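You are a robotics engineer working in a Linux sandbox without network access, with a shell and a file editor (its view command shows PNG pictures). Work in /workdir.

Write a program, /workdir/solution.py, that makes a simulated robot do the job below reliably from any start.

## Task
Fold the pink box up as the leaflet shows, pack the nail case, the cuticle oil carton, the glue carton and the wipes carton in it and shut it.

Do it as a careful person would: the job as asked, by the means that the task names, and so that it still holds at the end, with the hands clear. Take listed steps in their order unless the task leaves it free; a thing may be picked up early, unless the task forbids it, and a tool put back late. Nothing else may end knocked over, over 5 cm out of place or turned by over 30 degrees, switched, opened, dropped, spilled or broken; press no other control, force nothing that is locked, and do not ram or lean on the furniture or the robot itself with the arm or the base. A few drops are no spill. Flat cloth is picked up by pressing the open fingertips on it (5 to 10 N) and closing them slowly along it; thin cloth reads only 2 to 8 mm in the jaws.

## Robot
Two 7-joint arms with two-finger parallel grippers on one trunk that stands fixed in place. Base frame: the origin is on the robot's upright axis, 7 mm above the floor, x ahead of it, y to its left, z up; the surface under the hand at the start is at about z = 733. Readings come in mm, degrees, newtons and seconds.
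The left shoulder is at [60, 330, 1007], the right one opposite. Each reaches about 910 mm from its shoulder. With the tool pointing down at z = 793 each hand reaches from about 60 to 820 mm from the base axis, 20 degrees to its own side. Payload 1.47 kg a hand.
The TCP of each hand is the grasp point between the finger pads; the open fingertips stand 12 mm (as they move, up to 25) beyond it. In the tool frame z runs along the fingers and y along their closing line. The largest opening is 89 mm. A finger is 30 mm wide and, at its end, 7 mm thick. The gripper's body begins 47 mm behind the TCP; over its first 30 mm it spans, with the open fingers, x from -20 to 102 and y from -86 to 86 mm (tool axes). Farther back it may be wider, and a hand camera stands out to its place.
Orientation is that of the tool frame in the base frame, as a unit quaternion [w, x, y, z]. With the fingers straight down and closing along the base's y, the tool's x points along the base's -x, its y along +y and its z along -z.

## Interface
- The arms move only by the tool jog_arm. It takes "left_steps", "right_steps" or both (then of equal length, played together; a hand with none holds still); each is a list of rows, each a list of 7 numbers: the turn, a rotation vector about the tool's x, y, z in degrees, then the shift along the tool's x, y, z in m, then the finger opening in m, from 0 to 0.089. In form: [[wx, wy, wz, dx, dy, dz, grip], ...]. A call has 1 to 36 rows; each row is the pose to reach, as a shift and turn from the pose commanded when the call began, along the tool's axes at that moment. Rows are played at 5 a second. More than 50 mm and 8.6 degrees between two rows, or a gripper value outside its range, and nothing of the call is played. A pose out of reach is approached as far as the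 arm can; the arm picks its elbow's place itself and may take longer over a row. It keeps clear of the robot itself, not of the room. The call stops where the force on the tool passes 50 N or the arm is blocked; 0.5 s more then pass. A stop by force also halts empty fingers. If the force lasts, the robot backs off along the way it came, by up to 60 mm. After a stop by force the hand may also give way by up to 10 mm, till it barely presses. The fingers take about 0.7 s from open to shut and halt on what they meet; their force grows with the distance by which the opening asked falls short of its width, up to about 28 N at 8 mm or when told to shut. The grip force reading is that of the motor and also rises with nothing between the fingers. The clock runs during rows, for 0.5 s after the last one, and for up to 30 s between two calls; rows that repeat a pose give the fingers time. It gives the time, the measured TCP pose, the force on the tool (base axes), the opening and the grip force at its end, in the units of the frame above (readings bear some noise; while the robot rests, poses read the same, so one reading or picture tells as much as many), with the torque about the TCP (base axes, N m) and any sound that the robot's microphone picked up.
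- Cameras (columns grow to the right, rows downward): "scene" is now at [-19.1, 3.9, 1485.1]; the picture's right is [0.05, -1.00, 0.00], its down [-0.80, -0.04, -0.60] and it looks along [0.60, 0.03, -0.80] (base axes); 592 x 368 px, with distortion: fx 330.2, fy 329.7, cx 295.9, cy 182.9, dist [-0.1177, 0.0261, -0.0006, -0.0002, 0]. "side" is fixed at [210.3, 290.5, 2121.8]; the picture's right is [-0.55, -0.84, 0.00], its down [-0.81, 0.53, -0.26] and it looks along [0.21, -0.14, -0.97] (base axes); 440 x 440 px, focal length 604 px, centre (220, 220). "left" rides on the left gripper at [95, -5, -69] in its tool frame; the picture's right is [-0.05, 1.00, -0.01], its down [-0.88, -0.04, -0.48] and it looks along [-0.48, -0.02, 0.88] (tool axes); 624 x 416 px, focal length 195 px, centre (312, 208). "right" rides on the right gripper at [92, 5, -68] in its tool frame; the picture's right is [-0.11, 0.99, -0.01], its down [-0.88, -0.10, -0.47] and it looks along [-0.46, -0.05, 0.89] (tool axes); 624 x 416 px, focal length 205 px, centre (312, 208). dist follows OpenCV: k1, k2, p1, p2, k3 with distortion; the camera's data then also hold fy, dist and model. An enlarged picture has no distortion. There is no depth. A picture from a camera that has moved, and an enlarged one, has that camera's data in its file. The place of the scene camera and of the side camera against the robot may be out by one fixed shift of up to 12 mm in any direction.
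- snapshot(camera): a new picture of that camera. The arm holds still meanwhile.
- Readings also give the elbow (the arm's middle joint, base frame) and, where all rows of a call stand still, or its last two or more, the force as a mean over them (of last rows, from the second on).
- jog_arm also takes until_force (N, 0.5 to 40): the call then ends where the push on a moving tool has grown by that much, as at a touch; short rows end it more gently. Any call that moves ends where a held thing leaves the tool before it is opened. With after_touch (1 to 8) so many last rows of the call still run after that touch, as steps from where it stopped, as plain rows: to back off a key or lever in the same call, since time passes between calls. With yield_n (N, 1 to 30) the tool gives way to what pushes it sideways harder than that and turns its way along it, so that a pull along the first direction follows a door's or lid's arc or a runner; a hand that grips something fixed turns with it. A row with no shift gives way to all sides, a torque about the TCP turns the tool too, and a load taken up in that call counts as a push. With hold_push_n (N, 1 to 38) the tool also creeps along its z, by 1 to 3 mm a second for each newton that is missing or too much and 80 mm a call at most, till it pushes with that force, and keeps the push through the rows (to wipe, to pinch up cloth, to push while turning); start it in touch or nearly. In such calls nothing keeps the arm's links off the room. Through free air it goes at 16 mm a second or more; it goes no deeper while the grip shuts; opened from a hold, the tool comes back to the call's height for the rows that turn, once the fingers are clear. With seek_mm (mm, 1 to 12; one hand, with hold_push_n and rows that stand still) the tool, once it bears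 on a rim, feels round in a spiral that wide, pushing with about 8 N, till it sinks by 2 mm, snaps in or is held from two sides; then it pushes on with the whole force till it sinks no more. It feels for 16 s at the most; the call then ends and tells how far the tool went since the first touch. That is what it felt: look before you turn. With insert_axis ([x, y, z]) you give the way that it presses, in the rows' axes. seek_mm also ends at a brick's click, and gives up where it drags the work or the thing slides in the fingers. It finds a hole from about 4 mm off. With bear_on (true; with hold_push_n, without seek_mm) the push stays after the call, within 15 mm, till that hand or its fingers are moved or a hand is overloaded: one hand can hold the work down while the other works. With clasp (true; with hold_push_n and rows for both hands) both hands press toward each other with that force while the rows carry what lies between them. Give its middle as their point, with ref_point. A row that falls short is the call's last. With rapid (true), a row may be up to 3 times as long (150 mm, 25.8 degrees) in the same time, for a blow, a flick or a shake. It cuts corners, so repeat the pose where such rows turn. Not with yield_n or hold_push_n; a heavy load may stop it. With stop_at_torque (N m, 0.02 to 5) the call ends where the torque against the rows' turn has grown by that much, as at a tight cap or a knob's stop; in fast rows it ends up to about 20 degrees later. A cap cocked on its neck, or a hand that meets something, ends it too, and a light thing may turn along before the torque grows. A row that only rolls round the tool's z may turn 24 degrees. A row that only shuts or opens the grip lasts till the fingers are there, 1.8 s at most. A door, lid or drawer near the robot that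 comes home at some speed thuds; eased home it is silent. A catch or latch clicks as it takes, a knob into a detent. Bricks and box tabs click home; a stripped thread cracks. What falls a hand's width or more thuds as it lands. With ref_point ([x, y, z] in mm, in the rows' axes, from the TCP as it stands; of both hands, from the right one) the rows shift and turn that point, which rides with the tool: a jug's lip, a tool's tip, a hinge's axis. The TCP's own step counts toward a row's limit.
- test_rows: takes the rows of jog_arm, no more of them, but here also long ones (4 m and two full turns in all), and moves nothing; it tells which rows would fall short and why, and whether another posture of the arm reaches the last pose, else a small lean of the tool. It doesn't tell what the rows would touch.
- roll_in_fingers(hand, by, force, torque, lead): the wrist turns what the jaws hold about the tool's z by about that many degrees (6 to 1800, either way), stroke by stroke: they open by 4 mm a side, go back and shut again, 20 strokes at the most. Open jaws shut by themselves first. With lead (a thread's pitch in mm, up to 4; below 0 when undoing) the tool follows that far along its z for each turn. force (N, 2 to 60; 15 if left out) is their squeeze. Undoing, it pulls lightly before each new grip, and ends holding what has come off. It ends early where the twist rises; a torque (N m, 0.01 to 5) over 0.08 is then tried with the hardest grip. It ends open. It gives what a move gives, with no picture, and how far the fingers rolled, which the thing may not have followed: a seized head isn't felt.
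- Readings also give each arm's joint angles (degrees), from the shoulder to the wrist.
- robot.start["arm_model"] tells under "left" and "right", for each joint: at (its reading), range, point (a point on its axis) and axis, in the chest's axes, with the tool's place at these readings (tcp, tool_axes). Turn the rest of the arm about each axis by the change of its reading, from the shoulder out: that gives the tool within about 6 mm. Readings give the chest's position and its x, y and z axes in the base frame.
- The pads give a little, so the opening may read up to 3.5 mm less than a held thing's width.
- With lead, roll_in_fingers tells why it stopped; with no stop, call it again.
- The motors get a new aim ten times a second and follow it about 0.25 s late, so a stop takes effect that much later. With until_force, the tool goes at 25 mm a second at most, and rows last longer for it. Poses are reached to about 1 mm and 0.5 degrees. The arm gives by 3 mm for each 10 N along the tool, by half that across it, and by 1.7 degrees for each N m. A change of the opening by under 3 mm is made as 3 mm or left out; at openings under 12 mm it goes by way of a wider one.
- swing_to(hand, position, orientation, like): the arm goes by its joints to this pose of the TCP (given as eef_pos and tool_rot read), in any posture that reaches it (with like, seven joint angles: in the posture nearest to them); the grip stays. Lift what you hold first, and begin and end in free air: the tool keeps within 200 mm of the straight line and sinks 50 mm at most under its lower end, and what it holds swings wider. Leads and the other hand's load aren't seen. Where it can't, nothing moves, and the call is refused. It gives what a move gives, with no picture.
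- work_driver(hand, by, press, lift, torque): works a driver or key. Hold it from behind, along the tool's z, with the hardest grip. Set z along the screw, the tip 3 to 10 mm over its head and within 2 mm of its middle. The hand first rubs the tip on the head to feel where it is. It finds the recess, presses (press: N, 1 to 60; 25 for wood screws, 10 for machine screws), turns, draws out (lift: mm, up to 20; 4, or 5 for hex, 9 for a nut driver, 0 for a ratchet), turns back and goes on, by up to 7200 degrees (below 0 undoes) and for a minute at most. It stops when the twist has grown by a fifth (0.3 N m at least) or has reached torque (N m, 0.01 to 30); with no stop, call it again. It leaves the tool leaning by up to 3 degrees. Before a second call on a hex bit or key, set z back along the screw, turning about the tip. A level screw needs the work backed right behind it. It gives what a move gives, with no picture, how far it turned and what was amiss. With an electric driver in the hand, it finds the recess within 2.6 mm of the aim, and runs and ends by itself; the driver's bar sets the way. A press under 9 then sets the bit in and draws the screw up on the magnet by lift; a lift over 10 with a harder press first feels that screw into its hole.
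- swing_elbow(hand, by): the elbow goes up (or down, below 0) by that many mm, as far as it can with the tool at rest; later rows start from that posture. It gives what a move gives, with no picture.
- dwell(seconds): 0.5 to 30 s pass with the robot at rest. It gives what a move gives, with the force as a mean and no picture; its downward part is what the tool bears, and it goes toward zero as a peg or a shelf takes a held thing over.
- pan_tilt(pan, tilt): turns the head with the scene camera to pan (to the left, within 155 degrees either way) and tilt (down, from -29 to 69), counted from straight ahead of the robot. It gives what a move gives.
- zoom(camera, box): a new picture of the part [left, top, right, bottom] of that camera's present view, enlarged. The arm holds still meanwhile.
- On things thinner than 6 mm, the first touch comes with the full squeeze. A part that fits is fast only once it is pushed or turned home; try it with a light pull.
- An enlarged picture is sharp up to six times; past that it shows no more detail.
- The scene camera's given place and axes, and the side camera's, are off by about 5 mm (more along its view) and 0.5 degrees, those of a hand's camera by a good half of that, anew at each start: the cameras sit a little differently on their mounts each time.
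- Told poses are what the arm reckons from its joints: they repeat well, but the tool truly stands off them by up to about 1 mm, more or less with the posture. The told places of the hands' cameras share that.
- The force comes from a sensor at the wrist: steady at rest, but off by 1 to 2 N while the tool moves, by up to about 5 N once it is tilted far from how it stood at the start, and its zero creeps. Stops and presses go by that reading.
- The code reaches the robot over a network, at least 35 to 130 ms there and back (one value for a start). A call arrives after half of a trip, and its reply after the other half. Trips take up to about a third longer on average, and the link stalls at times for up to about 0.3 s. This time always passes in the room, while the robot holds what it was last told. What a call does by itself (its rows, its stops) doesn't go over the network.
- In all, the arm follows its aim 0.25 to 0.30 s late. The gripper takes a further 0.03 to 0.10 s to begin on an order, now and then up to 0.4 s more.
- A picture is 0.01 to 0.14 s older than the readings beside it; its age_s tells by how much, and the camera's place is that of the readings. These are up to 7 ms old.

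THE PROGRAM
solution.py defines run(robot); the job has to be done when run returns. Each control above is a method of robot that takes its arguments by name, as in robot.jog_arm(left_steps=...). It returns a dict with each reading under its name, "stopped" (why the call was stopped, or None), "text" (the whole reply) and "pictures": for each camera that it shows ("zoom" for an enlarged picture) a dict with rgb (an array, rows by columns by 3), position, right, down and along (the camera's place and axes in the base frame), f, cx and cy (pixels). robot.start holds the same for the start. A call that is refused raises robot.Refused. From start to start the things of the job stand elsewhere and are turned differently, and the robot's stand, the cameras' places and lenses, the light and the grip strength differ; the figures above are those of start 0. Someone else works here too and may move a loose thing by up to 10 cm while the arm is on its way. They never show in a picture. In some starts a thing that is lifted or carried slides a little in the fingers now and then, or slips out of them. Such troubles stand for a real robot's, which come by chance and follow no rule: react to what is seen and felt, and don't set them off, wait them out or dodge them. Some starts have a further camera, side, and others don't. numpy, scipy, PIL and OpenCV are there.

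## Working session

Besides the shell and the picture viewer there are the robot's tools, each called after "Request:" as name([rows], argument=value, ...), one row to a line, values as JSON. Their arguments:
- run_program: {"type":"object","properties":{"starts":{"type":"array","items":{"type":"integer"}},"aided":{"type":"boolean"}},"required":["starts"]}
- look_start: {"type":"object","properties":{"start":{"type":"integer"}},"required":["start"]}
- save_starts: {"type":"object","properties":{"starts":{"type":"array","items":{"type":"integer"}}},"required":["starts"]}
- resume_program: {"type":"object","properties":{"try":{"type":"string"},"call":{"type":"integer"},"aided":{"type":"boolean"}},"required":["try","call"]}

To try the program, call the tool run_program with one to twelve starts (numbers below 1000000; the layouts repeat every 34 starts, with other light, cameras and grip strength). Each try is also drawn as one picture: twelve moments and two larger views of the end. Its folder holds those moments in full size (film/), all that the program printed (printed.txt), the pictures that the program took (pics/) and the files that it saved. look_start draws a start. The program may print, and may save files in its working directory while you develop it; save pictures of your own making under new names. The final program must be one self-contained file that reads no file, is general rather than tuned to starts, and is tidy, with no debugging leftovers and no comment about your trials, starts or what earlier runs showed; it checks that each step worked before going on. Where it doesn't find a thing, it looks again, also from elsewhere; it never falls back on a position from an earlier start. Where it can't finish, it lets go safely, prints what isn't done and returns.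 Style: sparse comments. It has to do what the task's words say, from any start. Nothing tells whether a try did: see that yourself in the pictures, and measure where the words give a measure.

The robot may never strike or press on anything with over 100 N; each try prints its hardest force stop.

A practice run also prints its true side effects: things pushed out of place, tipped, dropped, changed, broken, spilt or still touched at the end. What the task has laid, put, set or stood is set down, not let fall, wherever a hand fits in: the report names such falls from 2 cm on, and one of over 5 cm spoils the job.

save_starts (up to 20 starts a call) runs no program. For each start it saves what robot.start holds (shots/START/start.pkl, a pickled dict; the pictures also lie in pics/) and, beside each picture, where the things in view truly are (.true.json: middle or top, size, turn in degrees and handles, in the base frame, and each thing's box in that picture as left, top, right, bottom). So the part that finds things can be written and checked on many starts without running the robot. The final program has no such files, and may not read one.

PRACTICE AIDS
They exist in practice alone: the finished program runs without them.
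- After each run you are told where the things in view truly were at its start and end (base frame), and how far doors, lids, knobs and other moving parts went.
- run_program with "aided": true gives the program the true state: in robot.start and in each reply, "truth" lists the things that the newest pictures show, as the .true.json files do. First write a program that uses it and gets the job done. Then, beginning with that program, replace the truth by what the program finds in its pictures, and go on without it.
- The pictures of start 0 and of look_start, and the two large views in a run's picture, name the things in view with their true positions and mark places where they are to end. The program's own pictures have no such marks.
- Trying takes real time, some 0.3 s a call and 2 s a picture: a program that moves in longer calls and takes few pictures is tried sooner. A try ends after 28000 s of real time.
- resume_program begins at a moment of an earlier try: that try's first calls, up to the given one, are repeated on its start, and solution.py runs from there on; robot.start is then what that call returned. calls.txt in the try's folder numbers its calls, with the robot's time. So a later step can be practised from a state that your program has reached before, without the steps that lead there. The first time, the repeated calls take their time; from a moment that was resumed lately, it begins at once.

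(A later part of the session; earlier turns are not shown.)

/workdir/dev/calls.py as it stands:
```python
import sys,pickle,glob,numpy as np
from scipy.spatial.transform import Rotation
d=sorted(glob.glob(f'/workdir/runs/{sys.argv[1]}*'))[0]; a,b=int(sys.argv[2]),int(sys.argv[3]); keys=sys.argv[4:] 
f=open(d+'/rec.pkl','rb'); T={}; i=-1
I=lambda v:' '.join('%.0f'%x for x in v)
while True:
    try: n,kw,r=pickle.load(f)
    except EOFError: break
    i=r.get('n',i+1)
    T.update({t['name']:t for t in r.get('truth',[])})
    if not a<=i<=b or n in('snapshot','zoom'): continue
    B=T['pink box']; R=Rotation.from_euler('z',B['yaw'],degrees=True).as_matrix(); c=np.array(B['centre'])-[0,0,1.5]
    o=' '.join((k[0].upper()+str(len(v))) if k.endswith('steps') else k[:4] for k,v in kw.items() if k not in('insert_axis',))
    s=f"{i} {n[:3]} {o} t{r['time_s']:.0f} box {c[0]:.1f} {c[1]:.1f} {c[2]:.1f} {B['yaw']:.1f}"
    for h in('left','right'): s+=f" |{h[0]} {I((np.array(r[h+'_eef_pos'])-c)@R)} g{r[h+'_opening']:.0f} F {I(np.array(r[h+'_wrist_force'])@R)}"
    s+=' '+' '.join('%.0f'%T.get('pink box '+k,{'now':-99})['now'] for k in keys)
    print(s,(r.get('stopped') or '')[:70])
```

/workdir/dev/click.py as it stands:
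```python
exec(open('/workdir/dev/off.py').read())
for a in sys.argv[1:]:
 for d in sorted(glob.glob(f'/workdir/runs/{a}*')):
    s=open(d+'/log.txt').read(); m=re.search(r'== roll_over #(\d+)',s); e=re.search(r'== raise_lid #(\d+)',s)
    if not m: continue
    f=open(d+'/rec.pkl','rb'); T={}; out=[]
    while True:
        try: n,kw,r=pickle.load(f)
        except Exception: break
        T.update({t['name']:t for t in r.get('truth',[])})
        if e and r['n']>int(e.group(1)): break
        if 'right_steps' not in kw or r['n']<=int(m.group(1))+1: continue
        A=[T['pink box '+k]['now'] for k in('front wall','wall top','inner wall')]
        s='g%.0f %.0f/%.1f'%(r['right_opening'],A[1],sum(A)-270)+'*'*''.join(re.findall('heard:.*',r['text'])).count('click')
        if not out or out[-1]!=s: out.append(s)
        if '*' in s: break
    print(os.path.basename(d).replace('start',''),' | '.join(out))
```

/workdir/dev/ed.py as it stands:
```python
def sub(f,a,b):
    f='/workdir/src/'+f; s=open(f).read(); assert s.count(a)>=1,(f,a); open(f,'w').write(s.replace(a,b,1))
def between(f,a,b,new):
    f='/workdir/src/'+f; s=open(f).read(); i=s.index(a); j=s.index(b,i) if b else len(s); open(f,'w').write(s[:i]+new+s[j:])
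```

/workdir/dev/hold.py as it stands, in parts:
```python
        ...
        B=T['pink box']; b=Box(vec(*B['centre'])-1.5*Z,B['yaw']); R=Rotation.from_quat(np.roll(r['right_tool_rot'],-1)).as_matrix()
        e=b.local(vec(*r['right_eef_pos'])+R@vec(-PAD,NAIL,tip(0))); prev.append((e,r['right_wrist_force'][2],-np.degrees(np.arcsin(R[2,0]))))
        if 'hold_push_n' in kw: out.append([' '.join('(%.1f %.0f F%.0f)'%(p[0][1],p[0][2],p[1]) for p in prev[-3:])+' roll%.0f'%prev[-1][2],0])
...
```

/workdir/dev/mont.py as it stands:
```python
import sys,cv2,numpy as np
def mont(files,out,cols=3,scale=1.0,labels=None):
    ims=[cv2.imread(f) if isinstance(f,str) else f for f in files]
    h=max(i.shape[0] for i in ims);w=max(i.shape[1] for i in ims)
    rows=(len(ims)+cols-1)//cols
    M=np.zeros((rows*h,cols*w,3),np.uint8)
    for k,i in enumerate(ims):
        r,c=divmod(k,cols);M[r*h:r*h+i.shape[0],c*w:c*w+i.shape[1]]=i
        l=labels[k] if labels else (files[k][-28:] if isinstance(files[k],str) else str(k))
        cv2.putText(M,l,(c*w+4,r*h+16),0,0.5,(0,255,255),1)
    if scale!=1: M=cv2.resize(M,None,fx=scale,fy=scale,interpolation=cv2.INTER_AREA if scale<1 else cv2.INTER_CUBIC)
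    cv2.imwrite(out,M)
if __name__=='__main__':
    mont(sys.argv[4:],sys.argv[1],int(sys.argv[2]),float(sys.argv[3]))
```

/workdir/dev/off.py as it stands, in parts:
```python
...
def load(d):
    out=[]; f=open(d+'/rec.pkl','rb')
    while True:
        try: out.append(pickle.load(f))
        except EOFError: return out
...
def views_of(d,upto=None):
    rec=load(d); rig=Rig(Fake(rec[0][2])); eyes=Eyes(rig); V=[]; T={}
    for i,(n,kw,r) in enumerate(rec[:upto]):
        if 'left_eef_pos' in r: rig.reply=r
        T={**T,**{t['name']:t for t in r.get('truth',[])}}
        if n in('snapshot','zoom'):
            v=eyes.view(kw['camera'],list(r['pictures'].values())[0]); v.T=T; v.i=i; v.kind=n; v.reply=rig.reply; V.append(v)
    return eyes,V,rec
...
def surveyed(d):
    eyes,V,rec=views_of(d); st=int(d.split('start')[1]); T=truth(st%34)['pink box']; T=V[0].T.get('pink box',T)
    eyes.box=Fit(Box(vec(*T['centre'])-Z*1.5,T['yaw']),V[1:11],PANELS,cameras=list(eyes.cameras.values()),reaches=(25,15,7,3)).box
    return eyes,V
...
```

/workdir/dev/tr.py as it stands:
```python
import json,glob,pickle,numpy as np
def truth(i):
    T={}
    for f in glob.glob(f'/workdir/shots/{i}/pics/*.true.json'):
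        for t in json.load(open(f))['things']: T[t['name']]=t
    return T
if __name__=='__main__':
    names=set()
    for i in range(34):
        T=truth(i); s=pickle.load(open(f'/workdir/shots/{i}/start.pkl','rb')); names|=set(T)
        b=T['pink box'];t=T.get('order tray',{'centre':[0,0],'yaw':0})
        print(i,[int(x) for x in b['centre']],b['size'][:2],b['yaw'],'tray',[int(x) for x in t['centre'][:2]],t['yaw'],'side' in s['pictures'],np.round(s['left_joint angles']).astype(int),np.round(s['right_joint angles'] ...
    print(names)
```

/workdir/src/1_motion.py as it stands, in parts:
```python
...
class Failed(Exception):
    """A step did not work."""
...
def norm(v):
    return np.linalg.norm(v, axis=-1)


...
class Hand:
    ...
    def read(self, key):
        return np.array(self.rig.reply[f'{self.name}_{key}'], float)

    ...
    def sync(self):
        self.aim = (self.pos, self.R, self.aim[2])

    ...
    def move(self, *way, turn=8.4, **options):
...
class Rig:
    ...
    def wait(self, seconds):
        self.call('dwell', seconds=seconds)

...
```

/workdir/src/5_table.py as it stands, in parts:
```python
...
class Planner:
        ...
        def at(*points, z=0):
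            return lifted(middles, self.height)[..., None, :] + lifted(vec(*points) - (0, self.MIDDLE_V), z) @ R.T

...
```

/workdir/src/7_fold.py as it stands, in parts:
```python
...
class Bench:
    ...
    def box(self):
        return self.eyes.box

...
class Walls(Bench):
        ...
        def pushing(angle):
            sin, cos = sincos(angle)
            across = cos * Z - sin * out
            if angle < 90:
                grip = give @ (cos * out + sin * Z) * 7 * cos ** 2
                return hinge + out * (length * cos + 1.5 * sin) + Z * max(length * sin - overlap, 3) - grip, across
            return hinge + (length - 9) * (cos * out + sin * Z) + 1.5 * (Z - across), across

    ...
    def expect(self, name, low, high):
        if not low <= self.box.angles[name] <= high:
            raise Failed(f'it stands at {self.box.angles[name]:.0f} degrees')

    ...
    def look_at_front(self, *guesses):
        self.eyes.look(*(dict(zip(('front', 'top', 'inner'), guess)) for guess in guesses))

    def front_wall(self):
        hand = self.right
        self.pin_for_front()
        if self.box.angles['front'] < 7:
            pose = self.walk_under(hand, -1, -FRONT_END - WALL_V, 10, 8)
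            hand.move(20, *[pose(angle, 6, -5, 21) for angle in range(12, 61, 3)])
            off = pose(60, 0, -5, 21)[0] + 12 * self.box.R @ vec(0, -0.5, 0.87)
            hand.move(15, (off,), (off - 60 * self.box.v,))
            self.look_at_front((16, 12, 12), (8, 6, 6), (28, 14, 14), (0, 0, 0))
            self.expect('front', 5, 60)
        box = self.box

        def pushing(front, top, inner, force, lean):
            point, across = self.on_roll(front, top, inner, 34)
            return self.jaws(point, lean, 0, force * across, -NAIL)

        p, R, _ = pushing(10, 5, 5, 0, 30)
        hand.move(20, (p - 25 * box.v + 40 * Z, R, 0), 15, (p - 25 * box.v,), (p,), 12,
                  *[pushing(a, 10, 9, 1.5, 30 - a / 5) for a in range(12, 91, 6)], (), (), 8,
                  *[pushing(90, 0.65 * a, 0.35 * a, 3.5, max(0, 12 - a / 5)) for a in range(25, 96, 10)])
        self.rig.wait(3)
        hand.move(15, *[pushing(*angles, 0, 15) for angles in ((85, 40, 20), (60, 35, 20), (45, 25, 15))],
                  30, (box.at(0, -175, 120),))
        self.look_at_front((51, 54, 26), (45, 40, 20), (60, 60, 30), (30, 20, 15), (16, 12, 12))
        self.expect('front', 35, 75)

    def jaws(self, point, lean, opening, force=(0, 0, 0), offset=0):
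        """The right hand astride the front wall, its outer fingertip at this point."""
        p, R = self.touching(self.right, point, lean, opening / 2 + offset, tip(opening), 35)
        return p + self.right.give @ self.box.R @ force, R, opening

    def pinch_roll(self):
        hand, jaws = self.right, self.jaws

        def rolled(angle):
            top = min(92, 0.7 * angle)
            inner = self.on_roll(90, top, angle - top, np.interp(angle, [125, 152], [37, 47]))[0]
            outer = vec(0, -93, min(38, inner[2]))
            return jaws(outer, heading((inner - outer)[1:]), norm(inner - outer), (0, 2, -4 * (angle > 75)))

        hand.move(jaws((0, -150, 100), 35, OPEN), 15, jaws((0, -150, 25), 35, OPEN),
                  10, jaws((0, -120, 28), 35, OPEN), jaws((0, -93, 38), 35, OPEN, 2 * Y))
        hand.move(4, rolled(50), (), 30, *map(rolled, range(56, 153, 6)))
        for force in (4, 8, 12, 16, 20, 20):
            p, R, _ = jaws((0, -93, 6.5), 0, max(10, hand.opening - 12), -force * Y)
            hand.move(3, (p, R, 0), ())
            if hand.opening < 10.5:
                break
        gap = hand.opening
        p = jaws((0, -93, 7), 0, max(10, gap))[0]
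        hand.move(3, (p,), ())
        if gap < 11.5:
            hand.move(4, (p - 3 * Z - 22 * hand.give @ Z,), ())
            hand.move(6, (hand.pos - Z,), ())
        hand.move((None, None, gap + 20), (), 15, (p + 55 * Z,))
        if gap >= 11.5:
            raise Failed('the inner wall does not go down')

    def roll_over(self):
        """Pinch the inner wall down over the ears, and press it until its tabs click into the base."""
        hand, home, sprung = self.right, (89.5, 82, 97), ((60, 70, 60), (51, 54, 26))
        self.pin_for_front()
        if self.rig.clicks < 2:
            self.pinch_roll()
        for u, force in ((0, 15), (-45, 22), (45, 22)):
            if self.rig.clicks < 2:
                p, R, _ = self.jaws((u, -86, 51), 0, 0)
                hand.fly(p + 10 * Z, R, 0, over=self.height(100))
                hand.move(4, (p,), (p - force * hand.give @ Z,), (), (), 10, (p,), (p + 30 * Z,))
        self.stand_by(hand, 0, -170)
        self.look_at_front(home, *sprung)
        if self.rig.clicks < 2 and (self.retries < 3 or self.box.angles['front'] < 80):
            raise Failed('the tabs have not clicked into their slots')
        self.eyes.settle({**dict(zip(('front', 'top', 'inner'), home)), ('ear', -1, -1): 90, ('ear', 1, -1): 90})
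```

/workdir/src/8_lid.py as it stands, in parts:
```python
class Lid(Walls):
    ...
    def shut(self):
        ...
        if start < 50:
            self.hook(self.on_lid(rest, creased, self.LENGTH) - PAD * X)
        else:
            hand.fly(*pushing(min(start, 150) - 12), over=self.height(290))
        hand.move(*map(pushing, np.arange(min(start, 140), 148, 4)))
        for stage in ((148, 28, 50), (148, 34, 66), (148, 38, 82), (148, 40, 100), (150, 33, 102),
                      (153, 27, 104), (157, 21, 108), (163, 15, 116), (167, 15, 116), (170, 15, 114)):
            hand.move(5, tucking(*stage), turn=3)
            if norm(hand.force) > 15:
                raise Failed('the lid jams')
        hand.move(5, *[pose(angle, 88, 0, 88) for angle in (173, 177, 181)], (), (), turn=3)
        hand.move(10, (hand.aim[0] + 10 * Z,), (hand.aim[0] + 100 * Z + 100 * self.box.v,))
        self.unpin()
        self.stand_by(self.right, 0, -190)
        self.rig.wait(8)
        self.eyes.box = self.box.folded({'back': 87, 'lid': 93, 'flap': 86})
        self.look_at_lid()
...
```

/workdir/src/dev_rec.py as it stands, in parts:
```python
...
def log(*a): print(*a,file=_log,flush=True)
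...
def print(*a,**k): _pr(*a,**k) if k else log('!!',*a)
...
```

```bash
cd /workdir && python3 dev/click.py 073 072_start93 071_start5 2>&1 | cut -c1-420; cat runs/074_start93/printed.txt | tail -20; python3 dev/calls.py 073_start93 174 196 'front wall' 'wall top' 'inner wall' | cut -c1-170
```

```text
073_71 g35 97/-34.7 | g18 78/-12.8 | g10 70/0.1 | g10 71/0.1 | g10 80/0.0 | g10 80/0.0**
073_72 g37 96/-37.5 | g21 82/-15.5 | g9 70/0.1 | g9 71/0.2 | g9 72/0.1 | g9 72/0.2 | g29 74/-1.5 | g0 74/-1.5 | g0 81/-1.5**
073_73 g34 97/-33.4 | g9 71/0.2 | g9 71/0.0 | g9 74/0.1 | g9 75/0.1 | g29 76/-1.6 | g0 76/-1.5 | g0 81/-1.4**
073_75 g35 73/-34.2 | g9 71/0.3 | g9 71/0.2 | g9 73/0.1 | g9 73/0.3 | g29 74/-1.5 | g0 74/-1.5 | g0 81/-1.4**
073_90 g54 90/-80.7 | g53 94/-75.8 | g53 95/-76.0 | g52 94/-74.6 | g52 93/-71.6 | g41 57/-47.6 | g18 75/-11.6 | g10 71/0.5 | g38 76/-1.5 | g50 76/-1.4 | g50 77/-1.4 | g50 77/-1.5 | g89 78/-1.5 | g33 81/-1.4**
073_92 g40 64/-44.0 | g9 70/0.5 | g9 70/0.1 | g9 69/0.0 | g9 70/0.1 | g29 71/-1.5 | g0 72/-1.5 | g0 80/-1.5**
073_93 g52 92/-70.2 | g50 91/-66.0 | g22 80/-15.1 | g9 70/0.0 | g9 70/0.1 | g9 70/0.0 | g9 71/0.1 | g29 72/-1.5 | g0 72/-1.6 | g0 81/-1.4**
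073_95 g34 82/-32.7 | g9 70/0.5 | g9 70/0.1 | g9 71/0.1 | g29 71/-1.5 | g0 72/-1.5 | g0 81/-1.5**
072_93 g47 76/-54.7 | g11 69/-1.7 | g9 70/0.1 | g29 70/-1.7 | g0 70/-1.8 | g0 70/-1.9 | g0 70/-2.0 | g0 70/-2.1 | g0 70/-2.4
071_51 g35 97/-34.3 | g18 77/-12.7 | g9 71/0.0 | g29 75/-1.6 | g0 75/-1.6 | g0 81/-1.5**
071_52 g37 80/-37.8 | g20 78/-13.5 | g9 71/0.0 | g30 74/-1.5 | g0 74/-1.5 | g0 81/-1.4**
071_54 g34 97/-33.5 | g9 71/0.3 | g29 75/-1.6 | g0 76/-1.5 | g0 80/-1.5**
071_57 g34 97/-32.4 | g18 77/-12.1 | g9 70/0.1 | g29 76/-1.5 | g0 76/-1.4 | g0 81/-1.4**
start [ -7.2 -87.3  33.2] g9.2/28 [ 2. -3. -2.] [90.0, 70.4, 109.7] 0
15 [ -7.3 -87.7  33.2] g9.2/28 [ 5. 11. 10.] [89.9, 70.1, 110.0] 0
25 [ -7.3 -87.8  33.2] g9.5/28 [ 5. 11. 19.] [89.9, 70.5, 109.6] 0
33 [ -7.3 -87.9  32.9] g9.5/28 [ 7. 13. 25.] [89.8, 72.2, 107.9] 0
Traceback (most recent call last):
  File "solution.py", line 1817, in run
    hand.move((None,None,13),(),()); s('open')
    ~~~~~~~~~^^^^^^^^^^^^^^^^^^^^^^
  File "solution.py", line 220, in move
    return self.rig.play({self: poses[1:]}, **options)
           ~~~~~~~~~~~~~^^^^^^^^^^^^^^^^^^^^^^^^^^^^^^
  File "solution.py", line 342, in play
    raise Failed(f'the {hand.name} arm fell short')
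<run_path>.Failed: the right arm fell short
175 jog R16 t283 box 534.0 325.0 731.5 -2.0 |l 0 53 26 g0 F -2 1 23 |r -0 -62 73 g89 F 1 -3 -2 90 43 2 
176 jog R28 t290 box 534.0 325.0 731.5 -2.0 |l -0 52 26 g0 F -2 1 24 |r -7 -70 45 g52 F 5 3 8 86 92 22 
177 jog R2 t291 box 534.0 325.0 731.5 -2.0 |l -0 52 26 g0 F -2 1 23 |r -8 -71 42 g50 F 3 1 7 86 91 28 
178 jog R3 t293 box 534.0 326.0 731.5 -2.0 |l 0 52 26 g0 F -2 3 23 |r -8 -82 32 g22 F -3 -11 3 90 80 85 
179 jog R7 t295 box 534.0 326.0 731.5 -1.0 |l 1 51 26 g0 F -1 -0 23 |r -7 -89 33 g9 F 2 8 -0 90 70 110 
180 jog R4 t296 box 534.0 325.0 731.5 -1.0 |l 1 52 26 g0 F -1 -0 23 |r -7 -88 33 g9 F 2 -3 -1 90 70 110 
181 jog R7 t298 box 534.0 325.0 731.5 -2.0 |l -0 52 26 g0 F -1 0 24 |r -6 -88 33 g9 F 2 -2 19 90 70 110 
182 jog R5 t300 box 534.0 325.0 731.5 -2.0 |l -0 52 26 g0 F -1 -0 25 |r -6 -88 33 g9 F -0 -2 0 90 71 109 
183 jog R6 t302 box 534.0 325.0 731.5 -2.0 |l -0 52 26 g0 F -1 -0 25 |r -8 -87 90 g29 F 0 0 -0 90 72 107 
184 jog R4 t303 box 534.0 325.0 731.5 -2.0 |l -0 52 26 g0 F -1 -0 25 |r -8 -84 89 g0 F 0 -0 0 90 72 107 
185 jog R14 t306 box 534.0 325.0 731.5 -2.0 |l -0 52 26 g0 F -1 -0 25 |r -7 -84 109 g0 F 0 -0 -0 90 81 98 
186 jog R4 t308 box 534.0 325.0 731.5 -2.0 |l -0 52 26 g0 F -2 0 25 |r 0 -168 150 g0 F 1 -1 -0 90 81 98 
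190 jog L4 t310 box 534.0 325.0 731.5 -2.0 |l 0 52 36 g0 F -1 -1 1 |r 1 -168 150 g0 F 0 -0 -0 90 81 98 
191 jog L11 t314 box 534.0 325.0 731.5 -2.0 |l -3 251 259 g89 F -0 -1 0 |r 1 -168 150 g0 F 1 -0 0 90 81 98 
195 jog R9 t316 box 534.0 325.0 731.5 -2.0 |l -3 251 259 g89 F -0 -0 0 |r -7 30 58 g0 F 1 -0 0 90 81 98 
```

```bash
cd /workdir && cat src/2_model.py
```

```text
# ---------------------------------------------------------------- the box

CARD = 3.0
SIDE_U, WALL_V, EAR_V, LID_V, WING_U, FLAP_V = 86.5, 91.5, 88.2, 139.5, 82.0, 312.4
SIDE_END, FRONT_END, FLAP_END = 134.8, -192.9, 351.4


class Panel:
    """A convex piece of the flat blank, hinged to its parent."""

    def __init__(self, parent, hinge, out, outline):
        self.parent, self.hinge = parent, vec(*hinge, CARD / 2)
        self.axis = np.cross(vec(*out, 0), Z)
        self.outline = a = np.array(outline, float)
        b = np.roll(a, -1, 0)
        normals = unit((b - a)[:, ::-1] * (1, -1))
        normals *= np.sign(((a - a.mean(0)) * normals).sum(1))[:, None]
        self.normals = np.vstack([Z, -Z, lifted(normals, 0)])
        self.offsets = np.r_[CARD, 0, (normals * a).sum(1)]
        marks = [(np.r_[p + (q - p) * k, z], np.r_[unit(q - p), 0])
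                 for p, q in zip(a, b) for z in (0, CARD)
                 for k in np.linspace(0, 1, int(norm(q - p) / 5) + 2)[1:-1]]
        self.marks, self.tangents = map(np.array, zip(*marks))


def strip(v0, half0, v1, half1):
    return [(-half0, v0), (half0, v0), (half1, v1), (-half1, v1)]


def cut_blank():
    panels = {
        'base': Panel(None, (0, 0), (0, 1), strip(-WALL_V, SIDE_U, WALL_V, SIDE_U)),
        'front': Panel('base', (0, -WALL_V), (0, -1), strip(-WALL_V, 88, -LID_V, 88)),
        'top': Panel('front', (0, -LID_V), (0, -1), strip(-LID_V, 84, -146.4, 84)),
        'inner': Panel('top', (0, -146.4), (0, -1), strip(-146.4, 84, FRONT_END, 80.5)),
        'back': Panel('base', (0, WALL_V), (0, 1), strip(WALL_V, SIDE_U, LID_V, SIDE_U)),
        'lid': Panel('back', (0, LID_V), (0, 1), strip(LID_V, WING_U, FLAP_V, WING_U)),
        'flap': Panel('lid', (0, FLAP_V), (0, 1), strip(FLAP_V, 77, FLAP_END, 65.5))}
    for s in (-1, 1):
        side = [(SIDE_U, -EAR_V), (SIDE_END, -EAR_V), (SIDE_END, EAR_V), (SIDE_U, EAR_V)]
        wing = [(WING_U, 145.3), (96, 151.3), (109, 164.5), (122, 190), (122, 290.2), (WING_U, 305.2)]
        panels['side', s] = Panel('base', (s * SIDE_U, 0), (s, 0), vec(*side) * (s, 1))
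        panels['wing', s] = Panel('lid', (s * WING_U, 0), (s, 0), vec(*wing) * (s, 1))
        for t, end in ((-1, 148), (1, 143.5)):
            ear = [(89.8, EAR_V), (132.9, EAR_V), (132.9, end - 19.5), (123, end), (89.8, end)]
            panels['ear', s, t] = Panel(('side', s), (0, t * EAR_V), (0, t), vec(*ear) * (s, t))
    return panels


PANELS = cut_blank()


class Box:
    """Where the box is, and how far each panel is folded."""

    def __init__(self, origin, yaw, angles=None):
        self.origin, self.yaw, self.R = origin, yaw, rot(Z, yaw)
        self.u, self.v = self.R.T[:2]
        self.angles = dict(angles or dict.fromkeys(PANELS, 0.0))

    def at(self, *point):
        return self.origin + self.R @ vec(*point)

    def local(self, points):
        return (points - self.origin) @ self.R

    def folded(self, angles):
        return Box(self.origin, self.yaw, {**self.angles, **angles})

    def frames(self):
        frames = {None: (self.R, self.origin)}
        for name, panel in PANELS.items():
            R, shift = frames[panel.parent]
            fold = R @ rotvec(panel.axis * self.angles[name])
            frames[name] = fold, shift + (R - fold) @ panel.hinge
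        del frames[None]
        return frames

    def corners(self):
        return [lifted(PANELS[name].outline, CARD / 2) @ R.T + shift for name, (R, shift) in self.frames().items()]

    def cast(self, eye, targets):
        """For each ray: the share of the way at which it meets the card, and whether on a pink face."""
        depth, pink = np.full(len(targets), np.inf), np.zeros(len(targets), bool)
        for name, (R, shift) in self.frames().items():
            normals = PANELS[name].normals @ R.T
            rate = (targets - eye) @ normals.T + 1e-12
            share = (PANELS[name].offsets - normals @ (eye - shift)) / rate
            entries = np.where(rate < 0, share, 0)
            entry = entries.max(1)
            hit = (entry < np.where(rate > 0, share, np.inf).min(1)) & (entry < depth)
            depth[hit], pink[hit] = entry[hit], entries.argmax(1)[hit] < 2
        return depth, pink

    def borders(self, eye, names):
        """Visible points where a pink face ends: panel number, point and tangent in the blank."""
        frames = self.frames()
        number = np.concatenate([np.full(len(PANELS[n].marks), list(PANELS).index(n)) for n in names])
        marks = np.vstack([PANELS[n].marks for n in names])
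        tangents = np.vstack([PANELS[n].tangents for n in names])
        points = self.place(number, marks, frames)
        aside = 0.6 * unit(np.cross(self.place(number, marks + tangents, frames) - points, points - eye))
        depth, pink = (a.reshape(3, -1) for a in self.cast(eye, np.vstack([points, points + aside, points - aside])))
        seen = ((1 - depth[0]) * norm(points - eye) < 0.5) & (pink[1] != pink[2])
        return number[seen], marks[seen], (tangents * np.where(pink[1], 1, -1)[:, None])[seen]

    def place(self, number, marks, frames):
        turns, shifts = map(np.array, zip(*frames.values()))
        return np.einsum('nij,nj->ni', turns[number], marks) + shifts[number]
```

```bash
cd /workdir && cat > dev/fw.py <<'E'
exec(open('/workdir/dev/off.py').read())
for a in sys.argv[1:]:
 for d in sorted(glob.glob(f'/workdir/runs/{a}*')):
    s=open(d+'/log.txt').read(); m=re.search(r'== front_wall #(\d+)',s); e=re.search(r'== roll_over #(\d+)',s)
    if not m or not e: continue
    f=open(d+'/rec.pkl','rb'); T={}; out=[]
    while True:
        try: n,kw,r=pickle.load(f)
        except Exception: break
        T.update({t['name']:t for t in r.get('truth',[])})
        if r['n']>int(e.group(1))+2: break
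        if n in('snapshot','zoom') or r['n']<=int(m.group(1))+1: continue
        A=[T['pink box '+k]['now'] for k in('front wall','wall top','inner wall')]
        out.append('#%d %.0f/%.0f/%.0f F%.0f'%(r['n'],*A,r['right_wrist_force'][2]))
    print(os.path.basename(d).replace('start',''),m.group(1),' | '.join(out[-6:]))
E
python3 dev/fw.py 073 072_start9 071_start5 | cut -c1-250
```

```text
073_71 146 #165 10/18/-0 F0 | #169 90/76/12 F4 | #170 89/78/11 F3 | #171 45/42/1 F0 | #175 90/42/1 F-1 | #176 88/97/50 F0
073_72 138 #156 16/10/0 F1 | #160 91/79/12 F4 | #161 90/81/11 F3 | #162 50/44/2 F0 | #166 89/44/2 F-2 | #167 88/96/48 F0
073_73 139 #158 14/13/0 F0 | #162 90/77/12 F4 | #163 90/80/11 F3 | #164 43/43/1 F0 | #168 88/43/1 F-1 | #169 88/97/51 F2
073_75 143 #161 12/16/0 F-0 | #165 90/80/12 F3 | #166 90/82/10 F3 | #167 44/44/1 F-0 | #171 91/44/1 F-2 | #172 88/73/75 F0
073_90 134 #152 13/11/0 F0 | #156 90/79/12 F4 | #157 90/81/10 F3 | #158 50/44/2 F0 | #162 90/44/2 F-2 | #163 86/90/13 F12
073_92 143 #161 14/11/0 F0 | #165 91/79/12 F4 | #166 91/81/11 F4 | #167 50/44/2 F0 | #171 88/44/2 F-1 | #172 85/64/77 F1
073_93 147 #165 14/13/0 F-0 | #169 90/77/12 F3 | #170 90/78/11 F3 | #171 50/43/2 F-0 | #175 90/43/2 F-2 | #176 86/92/22 F8
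073_95 161 #179 14/11/0 F0 | #183 90/76/12 F4 | #184 90/78/11 F3 | #185 44/42/1 F0 | #189 89/42/1 F-2 | #190 89/82/66 F1
072_92 146 #164 15/10/0 F0 | #168 91/80/12 F4 | #169 91/82/10 F4 | #170 50/45/2 F0 | #174 88/45/2 F-2 | #175 86/89/33 F7
072_93 140 #158 14/12/0 F-0 | #162 90/77/12 F3 | #163 90/79/11 F3 | #164 50/43/2 F0 | #168 90/43/2 F-2 | #169 84/76/56 F2
072_95 165 #184 13/12/0 F0 | #188 90/77/12 F4 | #189 89/80/10 F3 | #190 49/43/2 F0 | #194 90/43/2 F-2 | #195 89/97/51 F2
071_51 144 #163 12/14/0 F1 | #167 90/76/12 F4 | #168 90/78/11 F3 | #169 50/42/2 F1 | #173 90/42/2 F-0 | #174 88/97/51 F2
071_52 136 #155 14/11/0 F0 | #159 90/78/12 F4 | #160 90/80/11 F3 | #161 50/43/2 F0 | #165 90/43/2 F-2 | #166 87/80/65 F1
071_54 135 #154 13/14/0 F0 | #158 90/79/12 F4 | #159 89/81/10 F4 | #160 43/44/1 F0 | #164 88/44/1 F-1 | #165 89/97/51 F2
071_57 134 #152 13/11/0 F-0 | #156 90/81/12 F4 | #157 90/82/10 F4 | #158 49/45/2 F0 | #162 90/45/2 F-1 | #163 89/97/51 F2
```

```bash
cd /workdir && python3 dev/calls.py 074_start93 174 196 'front wall' 'wall top' 'inner wall' | cut -c1-170; cat > /tmp/a.py <<'E'
exec(open('/workdir/dev/off.py').read())
f=open('/workdir/runs/074_start93/rec.pkl','rb')
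while True:
    try: n,kw,r=pickle.load(f)
    except Exception: break
    if 'right_steps' in kw: print(r['n'],np.round(np.array(kw['right_steps'])[-1]*[1,1,1,1000,1000,1000,1000],1),len(kw['right_steps']),r['right_eef_pos'],r['right_joint angles'],r['stopped'])
print(r['text'][:900])
E
python3 /tmp/a.py
```

```text
181 dwe seco t305 box 534.0 326.0 731.5 -2.0 |l -0 51 26 g0 F -1 0 23 |r -6 -88 33 g9 F 2 -2 -2 90 70 110 
182 jog R6 t306 box 534.0 326.0 731.5 -2.0 |l -0 51 26 g0 F -1 -0 23 |r -6 -89 33 g9 F 5 12 10 90 70 110 
183 jog R3 t308 box 534.0 326.0 731.5 -2.0 |l -0 51 26 g0 F -0 -0 23 |r -6 -89 33 g10 F 4 11 19 90 70 110 
184 jog R3 t309 box 534.0 326.0 731.5 -2.0 |l -0 51 26 g0 F -0 -1 23 |r -6 -89 33 g10 F 6 13 25 90 72 108 
185 jog R3 t311 box 534.0 325.0 731.5 -2.0 |l -0 51 26 g0 F -1 -1 23 |r -7 -89 33 g13 F 0 -0 0 90 73 105 
182 [ 0.   0.   0.  -4.5 11.3 17.1  0. ] 6 [525.2, 237.4, 764.7] [51.7, 61.5, 4.1, 59.6, -22.1, 50.6, 67.7] None
183 [ 0.   0.   0.  -4.1  2.5  7.8  0. ] 3 [525.2, 237.3, 764.7] [51.6, 61.3, 4.1, 59.9, -22.0, 50.2, 67.7] None
184 [ 0.   0.   0.  -3.3  2.   6.3  0. ] 3 [525.2, 237.2, 764.4] [51.6, 61.0, 4.0, 60.6, -22.1, 49.6, 67.8] None
185 [ 0.  0.  0.  0.  0.  0. 13.] 3 [524.4, 236.7, 764.9] [52.1, 61.6, 3.6, 59.2, -22.0, 51.1, 67.9] None
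time_s: 310.9
left_eef_pos: [535.4, 376.3, 757.1]
left_tool_rot: [0.206, 0.979, -0.016, 0.001]
left_wrist_force: [-1.1, -0.6, 23.4]
left_mean force: [-0.95, -0.43, 23.34]
left_still pressing with: 24
left_ft_torque: [0.03, 0.03, -0.01]
left_opening: 0.0
left_gripper_force: 22.6
left_joint angles: [-36.3, 28.4, 23.5, 121.4, 18.6, 40.3, -31.6]
left_elbow: [219.0, 420.9, 1241.8]
right_eef_pos: [524.4, 236.7, 764.9]
right_tool_rot: [0.0, 0.989, -0.014, 0.148]
right_wrist_force: [0.3, -0.3, 0.0]
right_mean force: [0.63, -0.09, -0.37]
right_ft_torque: [0.01, 0.04, 0.01]
right_opening: 13.3
right_gripper_force: 0.1
right_joint angles: [52.1, 61.6, 3.6, 59.2, -22.0, 51.1, 67.9]
right_elbow: [230.9, -104.9, 1100.0]
right joints allow a turn about the tool's z of: [120.0, -250.0]
chest position: [-0.4, -0.1, 1007.0]
chest axes: [[1.0, 0.0, 0.0004], [0.0, 1.0, 0.0003], [-0.0004, -0.0003, 1.0]]
head
```

```bash
cd /workdir && cp -r src src_bak_073 && cat > /tmp/e.py <<'E'
exec(open('/workdir/dev/ed.py').read())
between('7_fold.py',"                  *[pushing(90, 0.65 * a","        self.expect('front', 35, 75)","""                  *[pushing(90, a, 11, 3.5, max(0, 10 - a / 5)) for a in range(15, 96, 10)],
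                  *[pushing(90 - a, 95, 11 + 1.5 * a, 3.5, 0) for a in range(5, 21, 5)])
        self.rig.wait(3)
        hand.move(15, *[pushing(*angles, 0, 10) for angles in ((62, 70, 28), (50, 48, 18), (45, 25, 15))],
                  30, (box.at(0, -175, 120),))
        self.look_at_front((48, 53, 22), (45, 40, 5), (60, 60, 30), (30, 20, 15), (16, 12, 12))
""")
between('7_fold.py',"        for force in (4, 8, 12, 16, 20, 20):","    def roll_over","""        for force in (4, 8, 12, 16, 20, 20, 20, 20):
            p, R, _ = jaws((0, -93, 6.5), 0, max(10, hand.opening - 12), -force * Y)
            hand.move(3, (p, R, 0), ())
            if hand.opening < 10.5:
                break
        p = jaws((0, -93, 7), 0, max(10, hand.opening))[0]
        hand.move(3, (p,), ())
        gap = hand.opening
        if gap < 11.5:
            hand.move(5, jaws((0, -93, 4), 0, 10, (0, -5, -30))[:1], ())
        # The arm drops its preload as the fingers open.
        hand.sync()
        hand.move((None, None, gap + 20), ())
        hand.move(15, (p + 55 * Z,))
        if gap >= 11.5:
            raise Failed('the inner wall does not go down')

""")
sub('7_fold.py',"((60, 70, 60), (51, 54, 26))","((60, 70, 60), (48, 53, 22))")
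sub('8_lid.py',"if norm(hand.force) > 15:","if norm(hand.force) > 19:")
E
python3 /tmp/e.py && src/mk.sh dev_rec.py; cat dev/dry.py | head -40
```

```text
exec(open('/workdir/dev/off.py').read())
class Dry:
    Refused=KeyError
    def __init__(s,S): s.start=S; s.r=dict(S); s.r['stopped']=None; s.r['text']=''; s.rows=0; s.worst=-999
    def jog_arm(s,**kw):
        for h in('left','right'):
            if h+'_steps' in kw:
                W=np.vstack([np.zeros(7),kw[h+'_steps']]); assert len(W)<=37 and np.isfinite(W).all()
                p=vec(*s.r[h+'_eef_pos']); R=Rotation.from_quat(np.roll(s.r[h+'_tool_rot'],-1)).as_matrix()
                for w in W[1:]: s.worst=max(s.worst,getattr(job,h).chain.stretch(p+R@w[3:6]*1000,R@rotvec(w[:3])))
                s.r=dict(s.r); s.r[h+'_eef_pos']=p+R@w[3:6]*1000; s.r[h+'_tool_rot']=np.roll(Rotation.from_matrix(R@rotvec(w[:3])).as_quat(),1); s.r[h+'_opening']=max(3,w[6]*1000); s.r[h+'_gripper_force']=9
                s.r[h+'_joint angles']=getattr(job,h).chain.solve(s.r[h+'_eef_pos'],R@rotvec(w[:3])); s.r[h+'_wrist_force']=3*job.box.v+9*Z
        s.rows+=len(W)+1.5; return s.r
    def dwell(s,seconds): s.rows+=seconds*5; return s.r
i=int(sys.argv[1]); eyes,V=shot(i); rb=Dry(eyes.rig.robot.start); job=Job(rb); job.table=Table(V,eyes.box); job.eyes.box=Box(*pickle.load(open('/workdir/dev/plans.pkl','rb'))[i])
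def look(s,*g): s.box=s.box.folded(g[0] if g else {}); return s
Eyes.look=look; Hand.meet_edge=lambda s,p,*a:(s.move((p,)),0*X)[1]; Job.views_round=lambda s,*a:V
def sight(s,item,hand,span):
    if span==100: item.yaw=s.box.yaw+item.slot[2]
Job.sight=sight; Hand.give=property(lambda s:np.eye(3)*.05)
for t,f,*a in job.steps()[2:]:
    rb.rows=0; rb.worst=-999
    try: f(*a); e=''
    except Failed as x: e=x
    print(t[:28],'%.0fs'%(rb.rows/5),'%.0f'%rb.worst,e,*[job.box.origin]*('to the' in t),end=' | ')
```

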